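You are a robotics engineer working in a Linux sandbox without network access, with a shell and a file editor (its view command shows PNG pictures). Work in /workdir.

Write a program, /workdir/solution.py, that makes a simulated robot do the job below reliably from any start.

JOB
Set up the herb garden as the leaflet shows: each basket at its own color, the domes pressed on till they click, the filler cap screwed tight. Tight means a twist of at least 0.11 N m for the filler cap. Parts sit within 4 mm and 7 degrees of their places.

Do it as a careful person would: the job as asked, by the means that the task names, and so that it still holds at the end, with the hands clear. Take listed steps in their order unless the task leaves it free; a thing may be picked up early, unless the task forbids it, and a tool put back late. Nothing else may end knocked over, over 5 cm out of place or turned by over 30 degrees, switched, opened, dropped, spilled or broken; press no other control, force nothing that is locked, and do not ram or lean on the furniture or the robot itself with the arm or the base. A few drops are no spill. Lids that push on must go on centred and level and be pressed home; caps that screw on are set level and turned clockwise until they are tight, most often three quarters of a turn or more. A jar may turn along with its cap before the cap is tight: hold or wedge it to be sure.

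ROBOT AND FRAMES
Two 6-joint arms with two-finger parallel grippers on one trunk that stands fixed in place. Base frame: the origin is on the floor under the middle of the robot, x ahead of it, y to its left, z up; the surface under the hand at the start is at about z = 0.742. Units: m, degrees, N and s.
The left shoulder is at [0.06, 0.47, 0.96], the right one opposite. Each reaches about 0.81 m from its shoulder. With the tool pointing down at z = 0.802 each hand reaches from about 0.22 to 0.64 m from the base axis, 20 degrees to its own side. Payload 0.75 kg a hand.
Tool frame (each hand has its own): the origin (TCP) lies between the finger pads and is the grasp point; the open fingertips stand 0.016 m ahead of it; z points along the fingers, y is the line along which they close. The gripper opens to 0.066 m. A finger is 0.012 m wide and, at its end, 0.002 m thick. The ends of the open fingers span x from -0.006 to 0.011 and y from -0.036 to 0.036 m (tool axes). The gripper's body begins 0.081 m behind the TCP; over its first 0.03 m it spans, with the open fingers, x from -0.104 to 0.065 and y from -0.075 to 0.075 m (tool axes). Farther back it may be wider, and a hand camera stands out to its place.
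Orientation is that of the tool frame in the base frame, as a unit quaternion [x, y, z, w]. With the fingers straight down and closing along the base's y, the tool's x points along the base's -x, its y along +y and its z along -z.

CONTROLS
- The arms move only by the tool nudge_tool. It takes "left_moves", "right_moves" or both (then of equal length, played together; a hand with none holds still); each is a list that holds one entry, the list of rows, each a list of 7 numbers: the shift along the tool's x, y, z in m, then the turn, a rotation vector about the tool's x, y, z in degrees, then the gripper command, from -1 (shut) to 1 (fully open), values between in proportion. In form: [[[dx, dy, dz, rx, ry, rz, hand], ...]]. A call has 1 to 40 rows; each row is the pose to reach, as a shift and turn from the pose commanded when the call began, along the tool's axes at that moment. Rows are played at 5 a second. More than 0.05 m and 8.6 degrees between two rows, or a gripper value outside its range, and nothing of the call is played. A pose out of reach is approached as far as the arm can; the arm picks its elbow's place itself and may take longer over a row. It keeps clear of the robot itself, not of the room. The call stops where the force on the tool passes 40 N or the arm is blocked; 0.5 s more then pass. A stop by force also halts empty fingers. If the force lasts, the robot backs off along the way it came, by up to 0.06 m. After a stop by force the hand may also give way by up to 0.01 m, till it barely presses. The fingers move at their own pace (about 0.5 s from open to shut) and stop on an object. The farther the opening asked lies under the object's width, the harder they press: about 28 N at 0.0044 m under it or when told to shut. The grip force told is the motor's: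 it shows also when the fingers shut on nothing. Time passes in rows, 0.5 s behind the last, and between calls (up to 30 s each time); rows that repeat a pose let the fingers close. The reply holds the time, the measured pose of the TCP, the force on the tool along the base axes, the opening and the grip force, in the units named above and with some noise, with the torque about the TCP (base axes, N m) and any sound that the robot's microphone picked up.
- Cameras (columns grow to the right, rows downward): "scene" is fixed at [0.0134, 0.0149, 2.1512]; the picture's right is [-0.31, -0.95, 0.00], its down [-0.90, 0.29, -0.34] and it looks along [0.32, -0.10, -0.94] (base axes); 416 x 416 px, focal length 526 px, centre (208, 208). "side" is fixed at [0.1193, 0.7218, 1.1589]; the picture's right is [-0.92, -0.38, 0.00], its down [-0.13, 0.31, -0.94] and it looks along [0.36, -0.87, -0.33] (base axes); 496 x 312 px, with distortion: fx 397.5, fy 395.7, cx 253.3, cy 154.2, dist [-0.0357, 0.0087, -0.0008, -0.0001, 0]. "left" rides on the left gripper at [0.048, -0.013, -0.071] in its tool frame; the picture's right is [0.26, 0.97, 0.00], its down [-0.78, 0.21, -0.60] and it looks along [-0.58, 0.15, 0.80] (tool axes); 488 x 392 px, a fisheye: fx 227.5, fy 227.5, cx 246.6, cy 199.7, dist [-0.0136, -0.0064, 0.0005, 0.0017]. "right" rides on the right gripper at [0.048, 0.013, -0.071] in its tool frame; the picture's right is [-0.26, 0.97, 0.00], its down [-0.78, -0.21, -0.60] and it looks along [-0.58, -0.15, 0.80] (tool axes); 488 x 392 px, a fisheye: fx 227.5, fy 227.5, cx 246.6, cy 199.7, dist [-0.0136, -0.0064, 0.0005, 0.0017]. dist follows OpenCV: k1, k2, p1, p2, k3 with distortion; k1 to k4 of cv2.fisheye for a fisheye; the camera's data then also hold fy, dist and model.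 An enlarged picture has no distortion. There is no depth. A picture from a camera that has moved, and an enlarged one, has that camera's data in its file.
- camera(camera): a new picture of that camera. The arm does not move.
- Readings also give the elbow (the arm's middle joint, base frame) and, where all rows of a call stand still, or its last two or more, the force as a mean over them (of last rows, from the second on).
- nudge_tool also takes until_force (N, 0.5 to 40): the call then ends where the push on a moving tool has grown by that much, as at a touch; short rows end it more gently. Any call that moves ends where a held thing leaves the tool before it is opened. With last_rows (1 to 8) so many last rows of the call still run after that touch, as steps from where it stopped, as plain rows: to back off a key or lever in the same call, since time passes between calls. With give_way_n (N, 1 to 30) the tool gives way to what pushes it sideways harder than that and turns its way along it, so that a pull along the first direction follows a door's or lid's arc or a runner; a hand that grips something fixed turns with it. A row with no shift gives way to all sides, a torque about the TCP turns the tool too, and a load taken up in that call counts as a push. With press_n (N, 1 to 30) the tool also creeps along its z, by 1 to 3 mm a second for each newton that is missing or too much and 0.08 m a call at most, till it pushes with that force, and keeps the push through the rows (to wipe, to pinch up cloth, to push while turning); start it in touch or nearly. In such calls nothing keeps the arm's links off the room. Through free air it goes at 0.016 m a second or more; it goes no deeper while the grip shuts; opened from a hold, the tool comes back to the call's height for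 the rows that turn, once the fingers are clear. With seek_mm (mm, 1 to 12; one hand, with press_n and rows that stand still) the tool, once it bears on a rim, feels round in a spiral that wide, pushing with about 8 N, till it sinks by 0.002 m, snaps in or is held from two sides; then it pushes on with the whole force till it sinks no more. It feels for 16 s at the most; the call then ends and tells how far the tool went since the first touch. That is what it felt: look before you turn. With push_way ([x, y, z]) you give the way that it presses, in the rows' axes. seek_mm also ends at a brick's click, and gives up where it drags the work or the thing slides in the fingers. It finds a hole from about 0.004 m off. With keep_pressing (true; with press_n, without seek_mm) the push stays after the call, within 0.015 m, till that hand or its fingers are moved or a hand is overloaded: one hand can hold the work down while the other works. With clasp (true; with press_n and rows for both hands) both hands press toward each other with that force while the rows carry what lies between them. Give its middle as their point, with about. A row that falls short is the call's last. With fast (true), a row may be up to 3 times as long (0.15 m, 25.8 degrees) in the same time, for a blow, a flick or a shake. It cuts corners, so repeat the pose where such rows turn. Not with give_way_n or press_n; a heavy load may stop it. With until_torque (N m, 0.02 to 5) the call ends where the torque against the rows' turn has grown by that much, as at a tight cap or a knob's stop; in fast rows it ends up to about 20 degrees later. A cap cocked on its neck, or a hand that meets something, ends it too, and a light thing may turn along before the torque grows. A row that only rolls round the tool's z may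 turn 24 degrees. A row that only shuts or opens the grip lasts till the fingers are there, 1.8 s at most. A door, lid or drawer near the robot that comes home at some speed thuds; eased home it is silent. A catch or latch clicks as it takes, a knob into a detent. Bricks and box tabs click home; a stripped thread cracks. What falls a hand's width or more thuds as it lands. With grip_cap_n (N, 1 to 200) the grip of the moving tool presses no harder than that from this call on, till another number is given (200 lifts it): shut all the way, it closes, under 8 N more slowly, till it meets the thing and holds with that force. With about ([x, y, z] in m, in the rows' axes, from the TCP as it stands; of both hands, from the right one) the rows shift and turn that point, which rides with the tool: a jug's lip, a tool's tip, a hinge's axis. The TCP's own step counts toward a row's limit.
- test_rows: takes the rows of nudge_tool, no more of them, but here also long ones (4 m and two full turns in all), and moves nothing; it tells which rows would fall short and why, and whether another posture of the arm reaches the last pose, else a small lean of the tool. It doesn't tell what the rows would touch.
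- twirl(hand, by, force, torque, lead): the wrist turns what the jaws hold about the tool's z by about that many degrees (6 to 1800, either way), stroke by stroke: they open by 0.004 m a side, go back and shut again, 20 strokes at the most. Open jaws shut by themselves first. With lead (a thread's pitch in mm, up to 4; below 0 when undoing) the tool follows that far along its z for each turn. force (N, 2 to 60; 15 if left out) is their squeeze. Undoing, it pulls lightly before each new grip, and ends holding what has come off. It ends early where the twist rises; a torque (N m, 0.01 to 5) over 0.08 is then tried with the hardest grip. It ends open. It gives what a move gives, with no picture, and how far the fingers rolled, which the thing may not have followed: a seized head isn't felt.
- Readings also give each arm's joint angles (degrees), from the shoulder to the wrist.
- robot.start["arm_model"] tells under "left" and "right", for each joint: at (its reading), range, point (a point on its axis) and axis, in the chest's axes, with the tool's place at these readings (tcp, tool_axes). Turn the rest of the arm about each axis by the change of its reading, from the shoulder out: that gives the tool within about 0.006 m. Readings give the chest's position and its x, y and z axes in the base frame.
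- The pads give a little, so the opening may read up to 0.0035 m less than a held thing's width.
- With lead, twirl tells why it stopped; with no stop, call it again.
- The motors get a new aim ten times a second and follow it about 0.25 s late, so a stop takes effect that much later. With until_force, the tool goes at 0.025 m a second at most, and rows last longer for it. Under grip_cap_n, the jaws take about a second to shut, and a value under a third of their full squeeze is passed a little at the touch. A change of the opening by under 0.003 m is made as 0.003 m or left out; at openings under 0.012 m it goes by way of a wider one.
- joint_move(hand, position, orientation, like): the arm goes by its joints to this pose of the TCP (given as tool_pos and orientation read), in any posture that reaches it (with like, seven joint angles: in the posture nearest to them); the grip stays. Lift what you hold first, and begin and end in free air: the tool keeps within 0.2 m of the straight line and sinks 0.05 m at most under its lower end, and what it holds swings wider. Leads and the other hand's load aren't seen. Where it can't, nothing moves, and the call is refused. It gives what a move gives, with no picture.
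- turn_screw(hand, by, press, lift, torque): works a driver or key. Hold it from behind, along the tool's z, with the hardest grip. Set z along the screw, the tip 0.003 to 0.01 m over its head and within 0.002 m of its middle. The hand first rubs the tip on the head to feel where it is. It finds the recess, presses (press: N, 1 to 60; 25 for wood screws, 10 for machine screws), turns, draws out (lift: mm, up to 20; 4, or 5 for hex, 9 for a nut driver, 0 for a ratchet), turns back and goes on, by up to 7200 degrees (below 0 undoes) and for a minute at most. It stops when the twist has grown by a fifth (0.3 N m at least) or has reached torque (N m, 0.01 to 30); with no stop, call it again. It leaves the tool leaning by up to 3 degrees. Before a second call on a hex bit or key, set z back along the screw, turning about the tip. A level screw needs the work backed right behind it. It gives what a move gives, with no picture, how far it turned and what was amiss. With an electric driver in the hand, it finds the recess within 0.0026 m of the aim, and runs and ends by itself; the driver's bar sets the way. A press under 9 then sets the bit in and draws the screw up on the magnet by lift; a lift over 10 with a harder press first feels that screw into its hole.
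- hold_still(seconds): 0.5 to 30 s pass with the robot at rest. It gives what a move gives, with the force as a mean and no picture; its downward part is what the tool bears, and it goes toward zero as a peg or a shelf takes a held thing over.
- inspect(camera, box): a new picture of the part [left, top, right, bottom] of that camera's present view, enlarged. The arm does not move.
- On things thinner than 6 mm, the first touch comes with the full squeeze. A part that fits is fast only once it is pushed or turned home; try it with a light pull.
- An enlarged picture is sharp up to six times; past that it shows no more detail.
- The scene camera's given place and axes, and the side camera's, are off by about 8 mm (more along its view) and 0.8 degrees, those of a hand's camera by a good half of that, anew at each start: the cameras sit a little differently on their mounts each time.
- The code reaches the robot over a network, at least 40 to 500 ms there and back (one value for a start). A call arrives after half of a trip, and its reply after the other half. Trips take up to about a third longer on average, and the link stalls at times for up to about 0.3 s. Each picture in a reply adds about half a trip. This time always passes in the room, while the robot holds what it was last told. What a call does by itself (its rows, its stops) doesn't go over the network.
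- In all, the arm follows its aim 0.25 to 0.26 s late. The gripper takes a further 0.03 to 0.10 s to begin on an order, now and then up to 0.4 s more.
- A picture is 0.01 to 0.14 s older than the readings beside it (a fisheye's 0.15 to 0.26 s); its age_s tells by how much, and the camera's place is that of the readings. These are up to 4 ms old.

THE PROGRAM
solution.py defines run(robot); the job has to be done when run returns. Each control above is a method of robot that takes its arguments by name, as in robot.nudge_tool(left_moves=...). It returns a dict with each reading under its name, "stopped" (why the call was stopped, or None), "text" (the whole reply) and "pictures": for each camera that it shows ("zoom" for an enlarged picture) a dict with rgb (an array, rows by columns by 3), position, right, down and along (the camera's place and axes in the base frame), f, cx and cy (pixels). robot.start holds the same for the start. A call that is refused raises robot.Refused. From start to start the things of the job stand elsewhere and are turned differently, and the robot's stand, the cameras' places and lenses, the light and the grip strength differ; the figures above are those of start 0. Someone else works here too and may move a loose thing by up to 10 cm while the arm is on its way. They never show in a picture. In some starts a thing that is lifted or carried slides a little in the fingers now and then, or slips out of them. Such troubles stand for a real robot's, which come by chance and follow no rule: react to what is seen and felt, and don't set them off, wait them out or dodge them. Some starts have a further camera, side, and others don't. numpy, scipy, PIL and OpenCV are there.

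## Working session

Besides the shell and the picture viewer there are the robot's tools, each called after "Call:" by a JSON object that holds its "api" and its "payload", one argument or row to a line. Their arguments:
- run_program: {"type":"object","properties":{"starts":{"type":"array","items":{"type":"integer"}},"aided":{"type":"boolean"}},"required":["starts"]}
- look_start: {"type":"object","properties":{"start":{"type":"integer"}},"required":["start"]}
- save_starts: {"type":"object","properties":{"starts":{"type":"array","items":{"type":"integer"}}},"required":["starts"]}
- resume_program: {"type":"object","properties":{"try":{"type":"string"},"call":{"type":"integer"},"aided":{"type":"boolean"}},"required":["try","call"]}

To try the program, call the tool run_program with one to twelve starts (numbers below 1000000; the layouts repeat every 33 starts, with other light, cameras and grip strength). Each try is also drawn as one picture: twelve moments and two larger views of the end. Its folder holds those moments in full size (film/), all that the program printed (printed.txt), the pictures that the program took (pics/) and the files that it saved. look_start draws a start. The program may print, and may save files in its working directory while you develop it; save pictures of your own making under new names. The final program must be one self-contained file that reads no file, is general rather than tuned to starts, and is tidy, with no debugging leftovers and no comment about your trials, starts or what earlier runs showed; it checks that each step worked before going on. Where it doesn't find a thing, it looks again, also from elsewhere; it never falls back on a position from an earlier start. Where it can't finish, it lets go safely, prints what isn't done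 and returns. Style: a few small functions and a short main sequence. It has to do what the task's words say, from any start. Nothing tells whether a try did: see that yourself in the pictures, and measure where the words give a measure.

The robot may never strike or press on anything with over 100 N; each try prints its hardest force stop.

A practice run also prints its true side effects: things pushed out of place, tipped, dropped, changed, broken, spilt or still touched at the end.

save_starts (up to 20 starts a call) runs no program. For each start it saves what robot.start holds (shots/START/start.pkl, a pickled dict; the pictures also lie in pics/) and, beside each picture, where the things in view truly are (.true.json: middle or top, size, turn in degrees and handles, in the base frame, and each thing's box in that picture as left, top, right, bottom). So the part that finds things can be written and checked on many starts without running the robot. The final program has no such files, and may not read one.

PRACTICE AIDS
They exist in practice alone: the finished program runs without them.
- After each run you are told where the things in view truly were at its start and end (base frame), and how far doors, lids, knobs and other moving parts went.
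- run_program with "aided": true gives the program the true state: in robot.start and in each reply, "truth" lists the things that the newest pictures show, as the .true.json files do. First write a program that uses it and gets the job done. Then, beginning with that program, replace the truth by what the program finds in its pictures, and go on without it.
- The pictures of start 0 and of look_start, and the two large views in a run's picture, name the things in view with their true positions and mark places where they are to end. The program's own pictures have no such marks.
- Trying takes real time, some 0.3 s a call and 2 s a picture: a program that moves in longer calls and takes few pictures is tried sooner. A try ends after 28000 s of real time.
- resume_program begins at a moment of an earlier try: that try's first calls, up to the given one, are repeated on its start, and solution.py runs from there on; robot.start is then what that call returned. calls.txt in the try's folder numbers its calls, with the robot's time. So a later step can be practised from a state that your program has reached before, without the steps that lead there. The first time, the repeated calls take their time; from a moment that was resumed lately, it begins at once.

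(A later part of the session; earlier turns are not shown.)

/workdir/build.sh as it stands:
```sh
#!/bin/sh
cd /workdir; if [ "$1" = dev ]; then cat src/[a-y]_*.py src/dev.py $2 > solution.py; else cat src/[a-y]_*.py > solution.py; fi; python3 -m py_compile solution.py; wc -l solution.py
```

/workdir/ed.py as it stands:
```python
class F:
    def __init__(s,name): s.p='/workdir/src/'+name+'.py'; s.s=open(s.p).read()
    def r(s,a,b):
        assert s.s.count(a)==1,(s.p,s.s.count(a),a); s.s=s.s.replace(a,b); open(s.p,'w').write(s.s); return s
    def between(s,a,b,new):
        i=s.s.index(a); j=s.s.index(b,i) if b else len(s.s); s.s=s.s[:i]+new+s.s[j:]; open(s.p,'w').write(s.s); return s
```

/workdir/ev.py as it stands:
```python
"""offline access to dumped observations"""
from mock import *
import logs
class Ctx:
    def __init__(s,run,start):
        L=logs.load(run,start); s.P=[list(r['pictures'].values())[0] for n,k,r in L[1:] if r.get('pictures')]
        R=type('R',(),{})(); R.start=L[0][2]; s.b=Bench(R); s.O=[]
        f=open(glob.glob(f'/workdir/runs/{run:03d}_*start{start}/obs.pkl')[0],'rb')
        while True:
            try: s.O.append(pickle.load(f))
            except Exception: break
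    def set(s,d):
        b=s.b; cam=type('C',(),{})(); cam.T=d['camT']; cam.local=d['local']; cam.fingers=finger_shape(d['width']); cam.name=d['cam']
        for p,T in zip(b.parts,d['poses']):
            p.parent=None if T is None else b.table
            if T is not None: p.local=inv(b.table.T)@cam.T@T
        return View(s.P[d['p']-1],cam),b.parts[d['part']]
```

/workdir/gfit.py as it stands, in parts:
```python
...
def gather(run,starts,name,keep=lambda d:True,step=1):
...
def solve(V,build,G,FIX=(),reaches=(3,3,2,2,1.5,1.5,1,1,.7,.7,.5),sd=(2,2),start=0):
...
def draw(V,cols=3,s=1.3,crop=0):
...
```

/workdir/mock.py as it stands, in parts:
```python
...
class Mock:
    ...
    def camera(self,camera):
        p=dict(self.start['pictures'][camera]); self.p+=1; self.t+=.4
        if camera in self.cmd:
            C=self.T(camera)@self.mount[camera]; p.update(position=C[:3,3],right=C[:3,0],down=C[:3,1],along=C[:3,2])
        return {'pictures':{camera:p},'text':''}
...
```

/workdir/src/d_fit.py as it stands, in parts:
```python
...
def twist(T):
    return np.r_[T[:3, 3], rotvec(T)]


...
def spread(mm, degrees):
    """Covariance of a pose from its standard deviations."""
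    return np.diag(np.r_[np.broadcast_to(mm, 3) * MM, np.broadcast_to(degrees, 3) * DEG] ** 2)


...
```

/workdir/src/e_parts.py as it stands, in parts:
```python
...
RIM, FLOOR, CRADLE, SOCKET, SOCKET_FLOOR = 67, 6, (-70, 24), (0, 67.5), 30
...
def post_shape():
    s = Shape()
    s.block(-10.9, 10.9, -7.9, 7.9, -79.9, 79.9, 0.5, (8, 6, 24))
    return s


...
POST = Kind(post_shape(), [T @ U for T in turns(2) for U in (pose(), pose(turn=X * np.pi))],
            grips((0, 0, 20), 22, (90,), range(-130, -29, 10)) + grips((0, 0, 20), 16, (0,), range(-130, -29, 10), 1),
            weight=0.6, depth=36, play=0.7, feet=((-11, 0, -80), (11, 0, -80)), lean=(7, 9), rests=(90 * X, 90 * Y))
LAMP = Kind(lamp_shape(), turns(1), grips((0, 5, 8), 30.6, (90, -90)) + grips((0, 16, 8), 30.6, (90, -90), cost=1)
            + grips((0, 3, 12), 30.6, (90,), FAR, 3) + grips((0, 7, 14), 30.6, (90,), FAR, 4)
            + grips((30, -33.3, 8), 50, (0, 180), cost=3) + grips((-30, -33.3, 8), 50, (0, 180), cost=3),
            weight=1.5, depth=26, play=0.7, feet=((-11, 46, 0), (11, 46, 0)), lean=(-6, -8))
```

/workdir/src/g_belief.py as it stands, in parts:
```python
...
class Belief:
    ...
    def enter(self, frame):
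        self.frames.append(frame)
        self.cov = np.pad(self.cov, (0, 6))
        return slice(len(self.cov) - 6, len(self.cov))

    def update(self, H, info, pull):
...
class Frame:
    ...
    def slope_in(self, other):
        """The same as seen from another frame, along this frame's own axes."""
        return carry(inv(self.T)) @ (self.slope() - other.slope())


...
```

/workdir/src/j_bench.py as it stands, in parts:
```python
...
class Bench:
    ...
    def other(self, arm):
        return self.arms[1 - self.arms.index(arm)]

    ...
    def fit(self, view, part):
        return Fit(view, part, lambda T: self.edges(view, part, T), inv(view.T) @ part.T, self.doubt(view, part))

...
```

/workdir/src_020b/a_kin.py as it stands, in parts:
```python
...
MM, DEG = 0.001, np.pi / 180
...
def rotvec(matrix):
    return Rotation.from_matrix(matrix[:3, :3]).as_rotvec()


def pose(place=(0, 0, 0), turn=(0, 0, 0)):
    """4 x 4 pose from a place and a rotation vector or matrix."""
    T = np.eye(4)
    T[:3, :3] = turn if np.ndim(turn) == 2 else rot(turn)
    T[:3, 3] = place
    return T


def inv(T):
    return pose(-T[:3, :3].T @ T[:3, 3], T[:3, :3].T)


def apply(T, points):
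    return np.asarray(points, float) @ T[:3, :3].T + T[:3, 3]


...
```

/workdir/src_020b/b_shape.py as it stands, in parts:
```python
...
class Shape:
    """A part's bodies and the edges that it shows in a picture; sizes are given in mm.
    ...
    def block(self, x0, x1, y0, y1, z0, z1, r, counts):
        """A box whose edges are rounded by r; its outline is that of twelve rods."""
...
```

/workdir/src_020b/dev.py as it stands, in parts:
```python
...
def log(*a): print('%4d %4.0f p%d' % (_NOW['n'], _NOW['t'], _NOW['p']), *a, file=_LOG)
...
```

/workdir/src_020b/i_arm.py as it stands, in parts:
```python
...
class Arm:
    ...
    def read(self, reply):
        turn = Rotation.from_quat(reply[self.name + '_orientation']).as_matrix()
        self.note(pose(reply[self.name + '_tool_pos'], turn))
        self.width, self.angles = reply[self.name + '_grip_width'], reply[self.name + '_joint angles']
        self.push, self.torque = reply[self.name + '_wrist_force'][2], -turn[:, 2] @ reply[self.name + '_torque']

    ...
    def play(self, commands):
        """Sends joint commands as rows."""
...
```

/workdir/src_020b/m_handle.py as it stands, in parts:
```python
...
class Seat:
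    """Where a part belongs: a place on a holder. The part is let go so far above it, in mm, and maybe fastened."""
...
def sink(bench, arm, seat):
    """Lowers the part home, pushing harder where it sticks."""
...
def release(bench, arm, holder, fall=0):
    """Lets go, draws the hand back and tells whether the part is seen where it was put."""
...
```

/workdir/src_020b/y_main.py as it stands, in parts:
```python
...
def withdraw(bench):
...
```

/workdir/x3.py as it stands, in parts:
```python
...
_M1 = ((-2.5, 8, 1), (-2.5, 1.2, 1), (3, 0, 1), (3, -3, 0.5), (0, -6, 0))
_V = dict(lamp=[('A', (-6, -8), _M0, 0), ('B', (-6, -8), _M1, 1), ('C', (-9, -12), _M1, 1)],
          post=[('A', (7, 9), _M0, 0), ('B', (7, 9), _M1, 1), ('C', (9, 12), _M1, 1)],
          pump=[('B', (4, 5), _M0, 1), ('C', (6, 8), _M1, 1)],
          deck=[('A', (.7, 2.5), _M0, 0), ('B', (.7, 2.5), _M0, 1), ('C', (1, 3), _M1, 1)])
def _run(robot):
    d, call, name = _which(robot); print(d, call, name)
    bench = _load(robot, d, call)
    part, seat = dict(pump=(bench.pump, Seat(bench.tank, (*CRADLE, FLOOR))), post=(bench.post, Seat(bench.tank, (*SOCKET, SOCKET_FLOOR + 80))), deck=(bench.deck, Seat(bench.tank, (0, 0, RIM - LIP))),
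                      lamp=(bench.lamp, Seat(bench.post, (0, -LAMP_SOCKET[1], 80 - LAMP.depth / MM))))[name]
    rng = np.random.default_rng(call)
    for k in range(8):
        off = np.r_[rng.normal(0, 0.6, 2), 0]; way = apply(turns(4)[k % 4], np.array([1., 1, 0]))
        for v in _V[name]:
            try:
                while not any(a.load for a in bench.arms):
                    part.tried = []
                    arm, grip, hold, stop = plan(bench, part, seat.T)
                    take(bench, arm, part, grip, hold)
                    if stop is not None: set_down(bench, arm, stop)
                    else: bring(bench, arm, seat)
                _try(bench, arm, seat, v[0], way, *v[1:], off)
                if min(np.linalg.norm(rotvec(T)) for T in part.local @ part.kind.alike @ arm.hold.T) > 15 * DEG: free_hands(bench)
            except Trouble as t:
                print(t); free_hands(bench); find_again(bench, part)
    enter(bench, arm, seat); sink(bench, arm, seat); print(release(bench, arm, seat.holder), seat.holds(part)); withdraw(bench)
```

View /workdir/v/a.png

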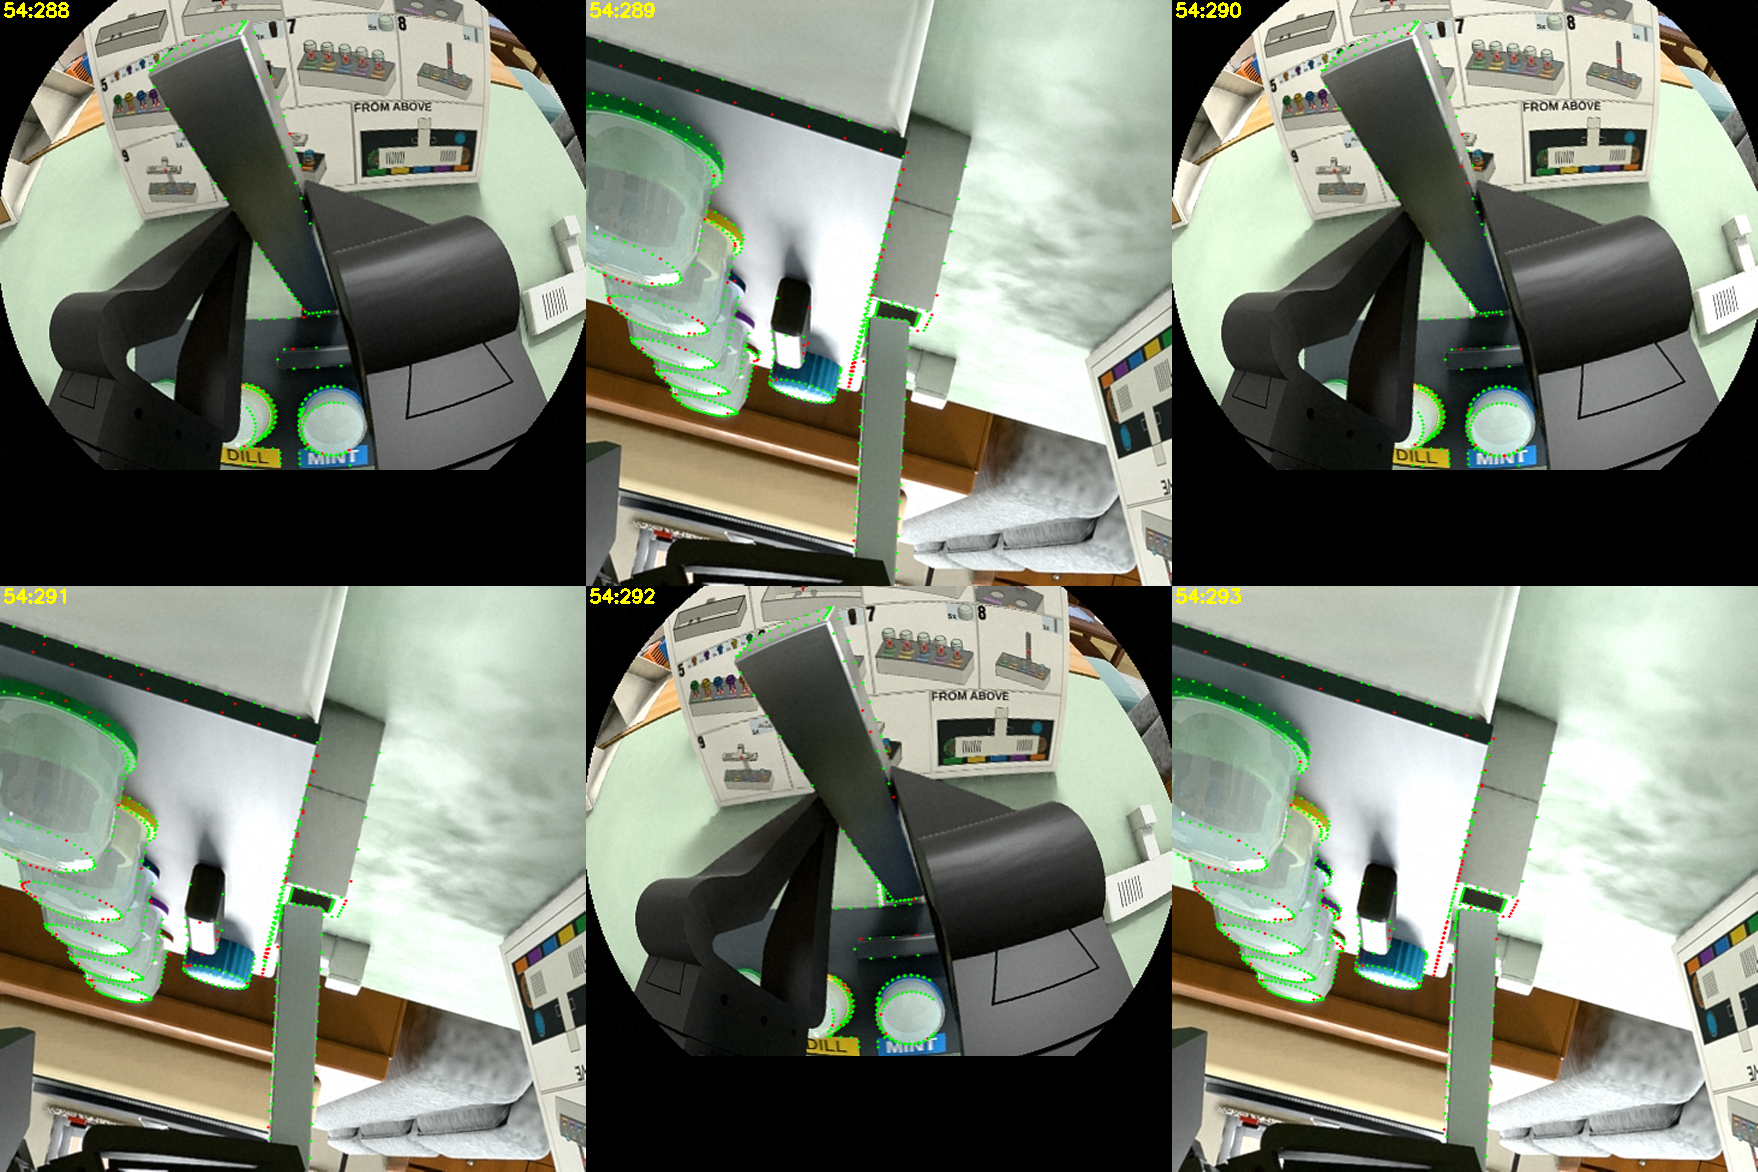

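```bash
cd /workdir && python3 - <<'E'
from ed import F
f=F('j_bench')
f.r('''        """Follows a part in a picture. Where its outline fits poorly, it may have slid or been knocked."""''',
'''        """Follows a part in a picture. Where its outline fits poorly, it may have slid in the fingers or,
        which takes more to believe, been knocked."""''')
f.r('''        if fit.count > 25 and fit.share < 0.96:
''','''        held = part.parent is view.camera.parent
        if fit.count > 25 and fit.share < (0.96 if held else 0.87):
''')
f.r('''            if other.count > 25 and other.share > sure and other.merit > fit.merit + 0.03:
''','''            margin = 0.03 + (0 if held else 3 * np.exp(-2 * max(other.merit, -3)))
            if other.count > 25 and other.share > sure and other.merit > fit.merit + margin:
''')
f=F('m_handle')
f.between("class Seat:","def misfit",'''class Seat:
    """Where a part belongs: a place on a holder, give or take some mm. The part is let go so far above it,
    and maybe fastened."""

    def __init__(self, holder, place, within=3.5, above=0, fasten=None):
        self.holder, self.local, self.fasten = holder, pose(np.array(place) * MM), fasten
        self.within, self.above = within * MM, above * MM

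    @property
    def T(self):
        return self.holder.T @ self.local

    def offset(self, part):
        return max(inv(self.T) @ part.T @ part.kind.alike, key=np.trace)

    def holds(self, part):
        T = self.offset(part)
        gap = apply(T, part.kind.middle) - part.kind.middle
        angle = np.linalg.norm(rotvec(T)[:2 if part.kind.round else 3])
        return (part.parent is self.holder and max(np.hypot(*gap[:2]), angle * 33 * MM) < self.within
                and gap[2] < self.within - MM + min(self.above, 2 * MM))

    def settle(self, part):
        """Takes it that the part lies level in its seat, within its play."""
        sideways = part.kind.play / MM / 1.5
        info = np.linalg.inv(spread((sideways, sideways, 0.3), (0.2, 0.2, 1e3 if part.kind.round else 2)))
        step = twist(max(inv(part.T) @ self.T @ part.kind.alike, key=np.trace))
        part.belief.update(part.slope_in(self.holder), info, info @ step)


''')
f.r("    def offset(self, part):\n        return max(inv(self.T) @ part.T @ part.kind.alike, key=np.trace)\n\n","")
f.r("T = self.offset(part)","T = max(inv(self.T) @ part.T @ part.kind.alike, key=np.trace)")
f=F('y_main')
f.r("Seat(bench.tank, (*SOCKET, SOCKET_FLOOR + 80))","Seat(bench.tank, (*SOCKET, SOCKET_FLOOR + 80), within=5)")
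f.r("80 - LAMP.depth / MM))","80 - LAMP.depth / MM), within=8)")
f.between("    if seat.holds(part) and seat.fasten:","def attempt",'''    if not seat.holds(part):
        return False
    if seat.fasten:
        seat.fasten(bench, part, seat)
    elif not seat.above:
        seat.settle(part)
    return True


''')
E
sed -n 1,35p src/m_handle.py; grep -n "def install" -A12 src/y_main.py; grep -h PLACED runs/021_*/dev.txt | grep -E "deck|post|pump|lamp" | cut -c22- | sed 's/  */ /g' | sort | awk '{printf "%s | ", $0}' | cut -c1-2500
```

```text
# ---------------------------------------------------------------- taking and placing

class Seat:
    """Where a part belongs: a place on a holder, give or take some mm. The part is let go so far above it,
    and maybe fastened."""

    def __init__(self, holder, place, within=3.5, above=0, fasten=None):
        self.holder, self.local, self.fasten = holder, pose(np.array(place) * MM), fasten
        self.within, self.above = within * MM, above * MM

    @property
    def T(self):
        return self.holder.T @ self.local

    def holds(self, part):
        T = max(inv(self.T) @ part.T @ part.kind.alike, key=np.trace)
        gap = apply(T, part.kind.middle) - part.kind.middle
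        angle = np.linalg.norm(rotvec(T)[:2 if part.kind.round else 3])
        return (part.parent is self.holder and max(np.hypot(*gap[:2]), angle * 33 * MM) < self.within
                and gap[2] < self.within - MM + min(self.above, 2 * MM))

    def settle(self, part):
        """Takes it that the part lies level in its seat, within its play."""
        sideways = part.kind.play / MM / 1.5
        info = np.linalg.inv(spread((sideways, sideways, 0.3), (0.2, 0.2, 1e3 if part.kind.round else 2)))
        step = twist(max(inv(part.T) @ self.T @ part.kind.alike, key=np.trace))
        part.belief.update(part.slope_in(self.holder), info, info @ step)


def misfit(part, T):
    """How far the part's feet are beside and above their places at the pose T."""
    gaps = apply(part.T, part.kind.feet) - apply(T, part.kind.feet)
    return np.hypot(*gaps.T[:2]).max(), gaps[:, 2].max()
27:def install(bench, part, seat):
28-    if not seat.holds(part):
29-        move(bench, part, seat)
30-    if not seat.holds(part):
31-        return False
32-    if seat.fasten:
33-        seat.fasten(bench, part, seat)
34-    elif not seat.above:
35-        seat.settle(part)
36-    return True
37-
38-
39-def attempt(work, bench, part, *seat):
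 deck [ 0.6 -0.6 -0.5 -0.4 -0.5 0.1] |  deck [ 0.9 -0.7 -0.5 0.2 0.1 0.2] |  deck [ 1. -0.8 -0.6 -0. -0. -0.1] |  lamp [ 0.1 -2.5 -0.6 3.5 0.1 -0.3] |  lamp [ 0.3 -0.8 -4.5 1.2 -0.6 -0.7] |  lamp [ 0.8 -2. 0.4 4.6 1.7 -0.7] |  lamp [ 1.6 -2.2 1.2 2. -1.5 4.4] |  lamp [-0.4 -2. -0.4 3.6 0.1 0.7] |  lamp [-0.7 -1.2 0.8 2.9 -0.5 -0.8] |  post [ 0. 0.6 -1.5 -0.1 -0.4 -2.5] |  post [ 0.1 2.1 -2.2 0.4 -0.4 -2.5] |  post [-0.4 1. -1.1 1.1 0.2 3.3] |  post [-0.7 2.1 -2.3 0.8 0.2 2.7] |  post [-0.8 0.5 -0.8 0.6 -0.4 -1.2] |  post [-0.8 1. -0.7 1.4 0.3 -2.4] |  post [-1.9 2.4 -1.8 2. 0.3 3. ] |  pump [ 0.2 2.5 -0.2 0.9 1. -1.6] | deck [ 0.1 -0.7 -0.5 -0.1 0.4 -0.3] | deck [ 0.2 -0.6 -0.2 -0.1 -0.2 0. ] | deck [ 0.4 -0.5 -0.5 -0.4 -0.3 0.1] | deck [-0.1 -0.5 -0.3 -0.2 -0.2 -0. ] | deck [-0.3 -1.2 0.9 -0. -0.5 -0.9] | deck [-0.3 -1.4 -0.2 -0.3 -0.3 -0.1] | deck [-0.4 0.2 -0.5 -0.1 -0.4 -0.6] | deck [-0.4 0.4 -0.5 0.3 -0.3 -0.3] | deck [-0.5 -1. -0.9 -0.4 0.4 -0.3] | deck [-0.9 1. -0.8 -0.2 0.2 0.1] | deck [-1.5 -0.7 -1.4 -0.4 0.3 -0. ] | pump [ 0.4 -0.6 0.5 -0.9 -0.2 -0.1] | pump [ 0.5 -0.4 1.2 0.4 -0.2 -0.3] | pump [-0.3 0.1 -0.2 0.9 -0.3 -0.1] | pump [-0.8 0.3 -0.5 -0.6 0.8 0.1] | pump [-1.1 0.5 -1.3 1.5 -0.1 -1.2] | pump [-2.1 -0.4 -2.5 0.1 -0.1 0.5] | 
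```

```bash
cd /workdir && cat gfit.py; grep -n "def block" -A22 src/b_shape.py
```

```text
"""joint fit of shape parameters over logged observations"""
from ev import *
import copy, mont
def gather(run,starts,name,keep=lambda d:True,step=1):
    V=[]
    for st in starts:
        c=Ctx(run,st)
        for d in [d for d in c.O if d['name']==name and keep(d)][::step]:
            v,p=c.set(d)
            if p.parent is None: continue
            scr=[(o.kind.shape,inv(o.T)@v.T,-0.3*MM) for o in c.b.known(p)]+[(v.camera.fingers,v.camera.local@inv(v.camera.T)@v.T,0.8*MM)]
            T=inv(v.T)@p.T; u,s,w=np.linalg.svd(T[:3,:3]); T[:3,:3]=u@w
            v.rgb=np.uint8(v.rgb)
            V.append(dict(v=v,T=T,T0=T.copy(),scr=scr,tag=f"{st}:{d['p']}",d=d))
        del c
    return V
def vis(o,S):
    T=o['T']; v=o['v']; eye=inv(T)[:3,3]; E=S.seen_from(eye)
    ok=v.shows(v.project(apply(T,E[:,:3])))&~S.hides(E[:,:3],eye,-0.15*MM)
    for s,U,m in o['scr']: ok&=~s.hides(apply(U@T,E[:,:3]),U[:3,3],m)
    return E,ok,eye
def solve(V,build,G,FIX=(),reaches=(3,3,2,2,1.5,1.5,1,1,.7,.7,.5),sd=(2,2),start=0):
    names=[k for k in G if k not in FIX]; n=len(names)
    for it,reach in enumerate(reaches):
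        S=build(**G); dS=[build(**{**G,k:G[k]+0.01}) for k in names]
        H=np.eye(n)*(0.5 if it>=start else 1e8); b=np.zeros(n); back=[]; allr=[]; fo=[]
        for o in V:
            E,ok,eye=vis(o,S); v=o['v']; T=o['T']
            if ok.sum()<20: continue
            rgb=v.rgb; v.rgb=np.float32(rgb)
            px,nr=v.outline(E[ok],T); J=slopes(v,E[ok,:3],nr,T); sc=np.linalg.norm(J[:,:3],axis=1)*MM
            g=(reach*sc*0.6+.5); off,stg=v.steps(px,nr,E[ok,9],3*g.max()); v.rgb=rgb
            j=(np.minimum(stg,0.15)*np.exp(-0.5*(off/g[:,None])**2)).argmax(1); ar=np.arange(len(j)); r=off[ar,j]
            gr=np.hypot(.4,.15*sc)
            w=np.clip(stg[ar,j]/0.04-0.3,0,1)/(1+(r/g)**2)**2; allr+=list((r/sc)[w>0.1]); o['px'],o['w']=px,w; fo+=list(w>.3); w=w/gr**2
            cols=[]
            for s in dS:
                F=s.seen_from(eye)
                cols.append(((v.project(apply(T,F[ok,:3]))-px)*nr).sum(1)/0.01 if len(F)==len(E) else 0*r)
            K=np.array(cols).T; W=np.linalg.inv(spread(*sd))
            A=J.T@(J*w[:,None])+W; B=J.T@(K*w[:,None]); a=J.T@(w*r)+W@twist(inv(T)@o['T0']); Ai=np.linalg.inv(A)
            H+=K.T@(K*w[:,None])-B.T@Ai@B; b+=K.T@(w*r)-B.T@Ai@a; back.append((o,Ai,B,a))
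        x=np.linalg.solve(H,b)
        for k,dx in zip(names,x): G[k]+=dx
        for o,Ai,B,a in back: o['T']=moved(o['T'],Ai@(a-B@x))
    print(len(V),'rms %.2f found %.2f'%(np.std(allr),np.mean(fo)),' '.join(f'{k}={v:.1f}' for k,v in G.items()))
def draw(V,cols=3,s=1.3,crop=0):
    ims=[]
    for o in V:
        if 'px' not in o: continue
        rgb=o['v'].rgb; px=o['px']
        if crop:
            m=(px.max(0)+px.min(0))/2; h=np.ptp(px,axis=0).max()*0.65; s=crop/2/h; A=np.float32([[s,0,crop/2-s*m[0]],[0,s,crop/2-s*m[1]]])
            im=cv2.warpAffine(rgb[:,:,::-1],A,(crop,crop),flags=cv2.INTER_CUBIC); q=px*s+A[:,2]
        else: im=cv2.resize(rgb[:,:,::-1],None,fx=s,fy=s,interpolation=cv2.INTER_CUBIC); q=(px+.5)*s-.5
        for a,w in zip(q,o['w']): cv2.circle(im,tuple(int(t) for t in a*16),14,(0,200,0) if w>.3 else (0,0,255),-1,cv2.LINE_AA,4)
        cv2.putText(im,o['tag'],(3,16),0,.6,(0,255,255),2); ims.append(im)
    mont.mont(ims,'v/a.png',cols)
82:    def block(self, x0, x1, y0, y1, z0, z1, r, counts):
83-        """A box whose edges are rounded by r; its outline is that of twelve rods."""
84-        low, high = np.array([x0, y0, z0]) + r, np.array([x1, y1, z1]) - r
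85-        inner = [np.where(np.array(c), high, low) for c in np.ndindex(2, 2, 2)]
86-        self.solids.append(Solid([c + s * r * axis for c in inner for axis in np.eye(3) for s in (-1, 1)]))
87-        for a in inner:
88-            for axis in range(3):
89-                if a[axis] == low[axis] and counts[axis]:
90-                    self.side(a, r, np.where(np.arange(3) == axis, high, a), r, counts[axis])
91-
92-    def corners(self):
93-        return np.vstack([solid.corners for solid in self.solids])
94-
95-    @cached_property
96-    def dots(self):
97-        """Points along all edges of the bodies, to test for room."""
98-        dots = []
99-        for solid in self.solids:
100-            hull = ConvexHull(solid.corners)
101-            for face, k in np.ndindex(hull.neighbors.shape):
102-                other = hull.neighbors[face, k]
103-                if other > face and hull.equations[face, :3] @ hull.equations[other, :3] < 0.9:
104-                    a, b = solid.corners[np.delete(hull.simplices[face], k)]
```

```bash
cd /workdir && sed -i 's/np.minimum(stg,0.15)/np.minimum(stg,7)/; s#stg\[ar,j\]/0.04-0.3#stg[ar,j]-0.5#' gfit.py && cat > t.py <<'E'
from gfit import *
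def build(a,b,r,h):
    s=Shape(); s.block(-a,a,-b,b,-h,h,r,(8,6,24)); return s
V=gather(21,(54,55,57,59,60,61),'post',lambda d:d['ok'] and d['cam']!='scene' and (d['held'] or np.linalg.norm(d['guess'][:3,3])<.2) and (d['camT']@d['guess'])[2,3]<2 and d['p']<310,2)
V=[o for o in V if np.linalg.norm(o['T'][:3,3])<.2 and (o['d']['held'] or (o['v'].T@o['T'])[2,3]<.78)]
for r in (0.5,2.0):
    for o in V: o['T']=o['T0'].copy()
    solve(V,build,dict(a=10.9,b=7.9,r=r,h=79.9),FIX=('h',))
draw(V[::len(V)//6][:6],3,1.2)
E
python3 t.py
```

```text
46 rms 0.24 found 0.91 a=10.7 b=8.5 r=0.0 h=79.9
46 rms 0.24 found 0.91 a=10.6 b=8.6 r=0.0 h=79.9
```

View /workdir/v/a.png

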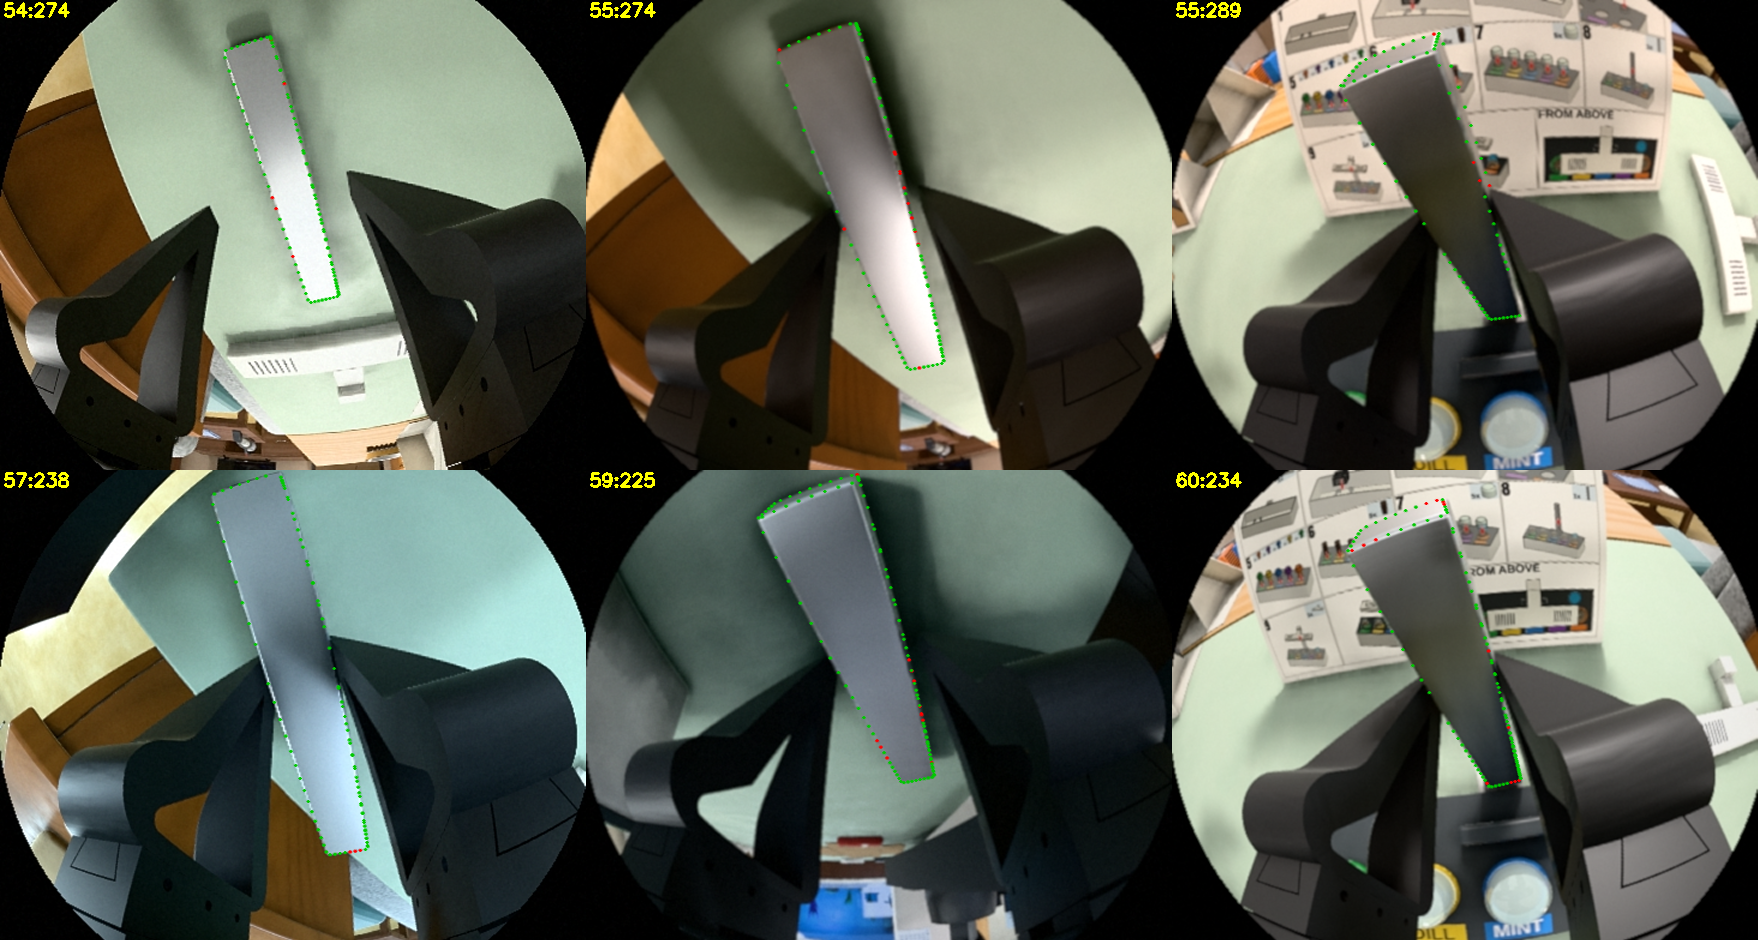

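```bash
cd /workdir && python3 - <<'E'
from ed import F
F('e_parts').r("s.block(-10.9, 10.9, -7.9, 7.9, -79.9, 79.9, 0.5, (8, 6, 24))","s.block(-10.75, 10.75, -7.9, 7.9, -79.9, 79.9, 0.3, (8, 6, 24))")
F('m_handle').r("(sideways, sideways, 0.3)","(sideways, sideways, 0.5)")
s=open('x3.py').read()
s=s.replace("    rng = np","    if name == 'lamp': Seat(bench.tank, (*SOCKET, SOCKET_FLOOR + 80)).settle(bench.post); log('POST', twist(bench.post.local) / _U6)\n    rng = np")
s=s.replace("    enter(bench, arm, seat); sink(bench, arm, seat); print(release(bench, arm, seat.holder), seat.holds(part)); withdraw(bench)\n","")
s=s.replace("('B', (4, 5), _M0, 1), ('C', (6, 8), _M1, 1)","('B', (4, 5), _M1, 1), ('C', (6, 8), _M1, 1), ('D', (6, 8), _M2, 1)").replace("_V = ","_M2 = ((-2.5, 8, 1), (-2.5, 2, 1), (2.5, 1.5, 1), (2.5, -1, 0.6), (1, -3, 0.2), (0, -5, 0))\n_V = ")
s=s.replace("lamp=[('A', (-6, -8), _M0, 0), ('B', (-6, -8), _M1, 1), ('C', (-9, -12), _M1, 1)]","lamp=[('A', (-6, -8), _M0, 0), ('B', (-6, -8), _M1, 1), ('D', (-9, -12), _M2, 1)]")
s=s.replace("('C', (9, 12), _M1, 1)","('D', (9, 12), _M2, 1)").replace("range(8):","range(12):")
open('x3.py','w').write(s)
E
cat > tr.sh <<'E'
#!/bin/sh
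for d in $(ls -d runs/* | tail -$1); do echo $d; grep -E "TRY|TROUBLE|POST" $d/dev.txt | sed 's/  */ /g; s/^ //; s/\[ /[/g; s/ \]/]/g' | cut -d' ' -f5- | sed 's/turn /t/; s/strain /s/; s/tank /k/' | sort -s -k1,1 | cut -c1-90; done
E
chmod +x tr.sh; ./build.sh dev x3.py
```

```text
2089 solution.py
```

Call:
{"api": "resume_program", "payload": {
  "try": "021_start55",
  "call": 719
}}

```text
start 55: the program ran to its end; ended at 1604 s after 348 calls; force stops 0; side effects: hg lamp is still touched; picture: runs/026_start55/film.png
truly, at the start (base frame, m): herb garden tank middle [0.46, -0.057, 0.768], turned -84.0 degrees; garden pump middle [0.415, -0.263, 0.758], turned -52.0 degrees; herb garden deck middle [0.279, 0.194, 0.751], turned -84.0 degrees; green pod basket middle [0.281, -0.27, 0.76], turned 173.0 degrees; peat sponge middle [0.523, -0.253, 0.763], turned -88.0 degrees; yellow pod basket middle [0.258, -0.014, 0.76], turned -98.0 degrees; peat sponge middle [0.336, -0.372, 0.763], turned -83.0 degrees; blue pod basket middle [0.241, -0.359, 0.76], turned -43.0 degrees; peat sponge middle [0.569, 0.148, 0.763], turned 72.0 degrees; purple pod basket middle [0.254, -0.187, 0.76], turned -79.0 degrees; peat sponge middle [0.349, -0.079, 0.763], turned -164.0 degrees; orange pod basket middle [0.329, -0.003, 0.76], turned -116.0 degrees; peat sponge middle [0.344, -0.126, 0.763], turned 48.0 degrees; lamp post middle [0.33, -0.465, 0.743], turned -102.0 degrees; grow lamp middle [0.59, -0.381, 0.751], turned 174.0 degrees; filler cap middle [0.412, -0.329, 0.744], turned 16.0 degrees
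truly, at the end (base frame, m): herb garden tank middle [0.46, -0.056, 0.768], turned -84.0 degrees; herb garden deck middle [0.448, -0.056, 0.811], turned -84.0 degrees; green pod basket middle [0.426, 0.056, 0.795], turned 132.0 degrees; peat sponge middle [0.443, -0.113, 0.801], turned -55.0 degrees; yellow pod basket middle [0.43, -0.002, 0.795], turned -121.0 degrees; peat sponge middle [0.449, -0.171, 0.801], turned -81.0 degrees; blue pod basket middle [0.435, -0.057, 0.795], turned 84.0 degrees; peat sponge middle [0.426, 0.056, 0.801], turned 20.0 degrees; purple pod basket middle [0.442, -0.114, 0.795], turned -148.0 degrees; peat sponge middle [0.43, -0.001, 0.801], turned -156.0 degrees; orange pod basket middle [0.448, -0.171, 0.795], turned -143.0 degrees; peat sponge middle [0.436, -0.057, 0.801], turned 39.0 degrees; lamp post middle [0.515, -0.051, 0.845], turned 96.0 degrees; grow lamp middle [0.472, -0.059, 0.952], turned -83.0 degrees; filler cap middle [0.491, -0.152, 0.815], turned 37.0 degrees; pod dome middle [0.426, 0.056, 0.826], turned -4.0 degrees
/workdir/runs/021_start55 719 lamp
```

Call:
{"api": "resume_program", "payload": {
  "try": "021_start58",
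  "call": 35
}}

```text
start 58: the program ran to its end; ended at 455 s after 315 calls; force stops 0; side effects: hg pump is still touched; picture: runs/027_start58/film.png
truly, at the start (base frame, m): herb garden tank middle [0.491, -0.022, 0.773], turned -111.0 degrees; garden pump middle [0.41, -0.229, 0.763], turned 126.0 degrees; herb garden deck middle [0.291, 0.264, 0.756], turned 93.0 degrees; green pod basket middle [0.345, -0.294, 0.765], turned -82.0 degrees; peat sponge middle [0.271, -0.266, 0.768], turned 44.0 degrees; yellow pod basket middle [0.243, 0.014, 0.765], turned -86.0 degrees; peat sponge middle [0.322, -0.028, 0.768], turned -89.0 degrees; blue pod basket middle [0.259, -0.346, 0.765], turned -6.0 degrees; peat sponge middle [0.32, -0.11, 0.768], turned -95.0 degrees; purple pod basket middle [0.258, -0.154, 0.765], turned 144.0 degrees; peat sponge middle [0.297, 0.037, 0.768], turned 11.0 degrees; orange pod basket middle [0.244, -0.085, 0.765], turned -91.0 degrees; peat sponge middle [0.248, 0.075, 0.768], turned 32.0 degrees; lamp post middle [0.36, -0.438, 0.748], turned -68.0 degrees; grow lamp middle [0.535, -0.372, 0.756], turned -93.0 degrees; filler cap middle [0.424, -0.326, 0.749], turned -80.0 degrees
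truly, at the end (base frame, m): herb garden tank middle [0.492, -0.023, 0.773], turned -111.0 degrees; garden pump middle [0.528, 0.038, 0.787], turned 70.0 degrees; herb garden deck middle [0.291, 0.264, 0.756], turned 93.0 degrees; green pod basket middle [0.345, -0.294, 0.765], turned -82.0 degrees; peat sponge middle [0.271, -0.266, 0.768], turned 44.0 degrees; yellow pod basket middle [0.243, 0.014, 0.765], turned -86.0 degrees; peat sponge middle [0.322, -0.028, 0.768], turned -89.0 degrees; blue pod basket middle [0.259, -0.346, 0.765], turned -6.0 degrees; peat sponge middle [0.32, -0.11, 0.768], turned -95.0 degrees; purple pod basket middle [0.258, -0.154, 0.765], turned 144.0 degrees; peat sponge middle [0.297, 0.037, 0.768], turned 11.0 degrees; orange pod basket middle [0.244, -0.085, 0.765], turned -91.0 degrees; peat sponge middle [0.248, 0.075, 0.768], turned 32.0 degrees; lamp post middle [0.36, -0.438, 0.748], turned -68.0 degrees; grow lamp middle [0.535, -0.372, 0.756], turned -93.0 degrees; filler cap middle [0.424, -0.326, 0.749], turned -80.0 degrees
/workdir/runs/021_start58 35 pump
```

Call:
{"api": "resume_program", "payload": {
  "try": "021_start59",
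  "call": 579
}}

```text
start 59: the program ran to its end; ended at 1647 s after 483 calls; force stops 0; side effects: hg post is still touched; picture: runs/028_start59/film.png
truly, at the start (base frame, m): herb garden tank middle [0.45, -0.072, 0.769], turned -80.0 degrees; garden pump middle [0.495, -0.262, 0.759], turned 20.0 degrees; herb garden deck middle [0.24, 0.14, 0.752], turned -78.0 degrees; green pod basket middle [0.278, -0.288, 0.761], turned -77.0 degrees; peat sponge middle [0.549, 0.131, 0.764], turned -68.0 degrees; yellow pod basket middle [0.287, -0.067, 0.761], turned -61.0 degrees; peat sponge middle [0.469, 0.139, 0.764], turned -47.0 degrees; blue pod basket middle [0.387, -0.384, 0.761], turned 99.0 degrees; peat sponge middle [0.561, 0.015, 0.764], turned -159.0 degrees; purple pod basket middle [0.363, -0.202, 0.761], turned -85.0 degrees; peat sponge middle [0.309, -0.422, 0.764], turned -99.0 degrees; orange pod basket middle [0.271, -0.227, 0.761], turned -76.0 degrees; peat sponge middle [0.401, -0.286, 0.764], turned -49.0 degrees; lamp post middle [0.387, -0.501, 0.744], turned -92.0 degrees; grow lamp middle [0.671, -0.414, 0.752], turned -148.0 degrees; filler cap middle [0.475, -0.376, 0.745], turned -83.0 degrees
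truly, at the end (base frame, m): herb garden tank middle [0.449, -0.072, 0.769], turned -80.0 degrees; garden pump middle [0.448, -0.001, 0.765], turned -80.0 degrees; herb garden deck middle [0.436, -0.074, 0.812], turned -80.0 degrees; green pod basket middle [0.404, 0.037, 0.796], turned -158.0 degrees; peat sponge middle [0.414, -0.021, 0.802], turned -91.0 degrees; yellow pod basket middle [0.414, -0.02, 0.796], turned -69.0 degrees; peat sponge middle [0.405, 0.038, 0.802], turned -24.0 degrees; blue pod basket middle [0.425, -0.076, 0.796], turned 125.0 degrees; peat sponge middle [0.424, -0.075, 0.802], turned -173.0 degrees; purple pod basket middle [0.435, -0.131, 0.796], turned -119.0 degrees; peat sponge middle [0.443, -0.19, 0.802], turned -59.0 degrees; orange pod basket middle [0.444, -0.19, 0.796], turned -95.0 degrees; peat sponge middle [0.435, -0.131, 0.802], turned -52.0 degrees; lamp post middle [0.504, -0.065, 0.891], turned 99.0 degrees; grow lamp middle [0.671, -0.414, 0.752], turned -148.0 degrees; filler cap middle [0.486, -0.167, 0.816], turned -28.0 degrees
/workdir/runs/021_start59 579 post
```

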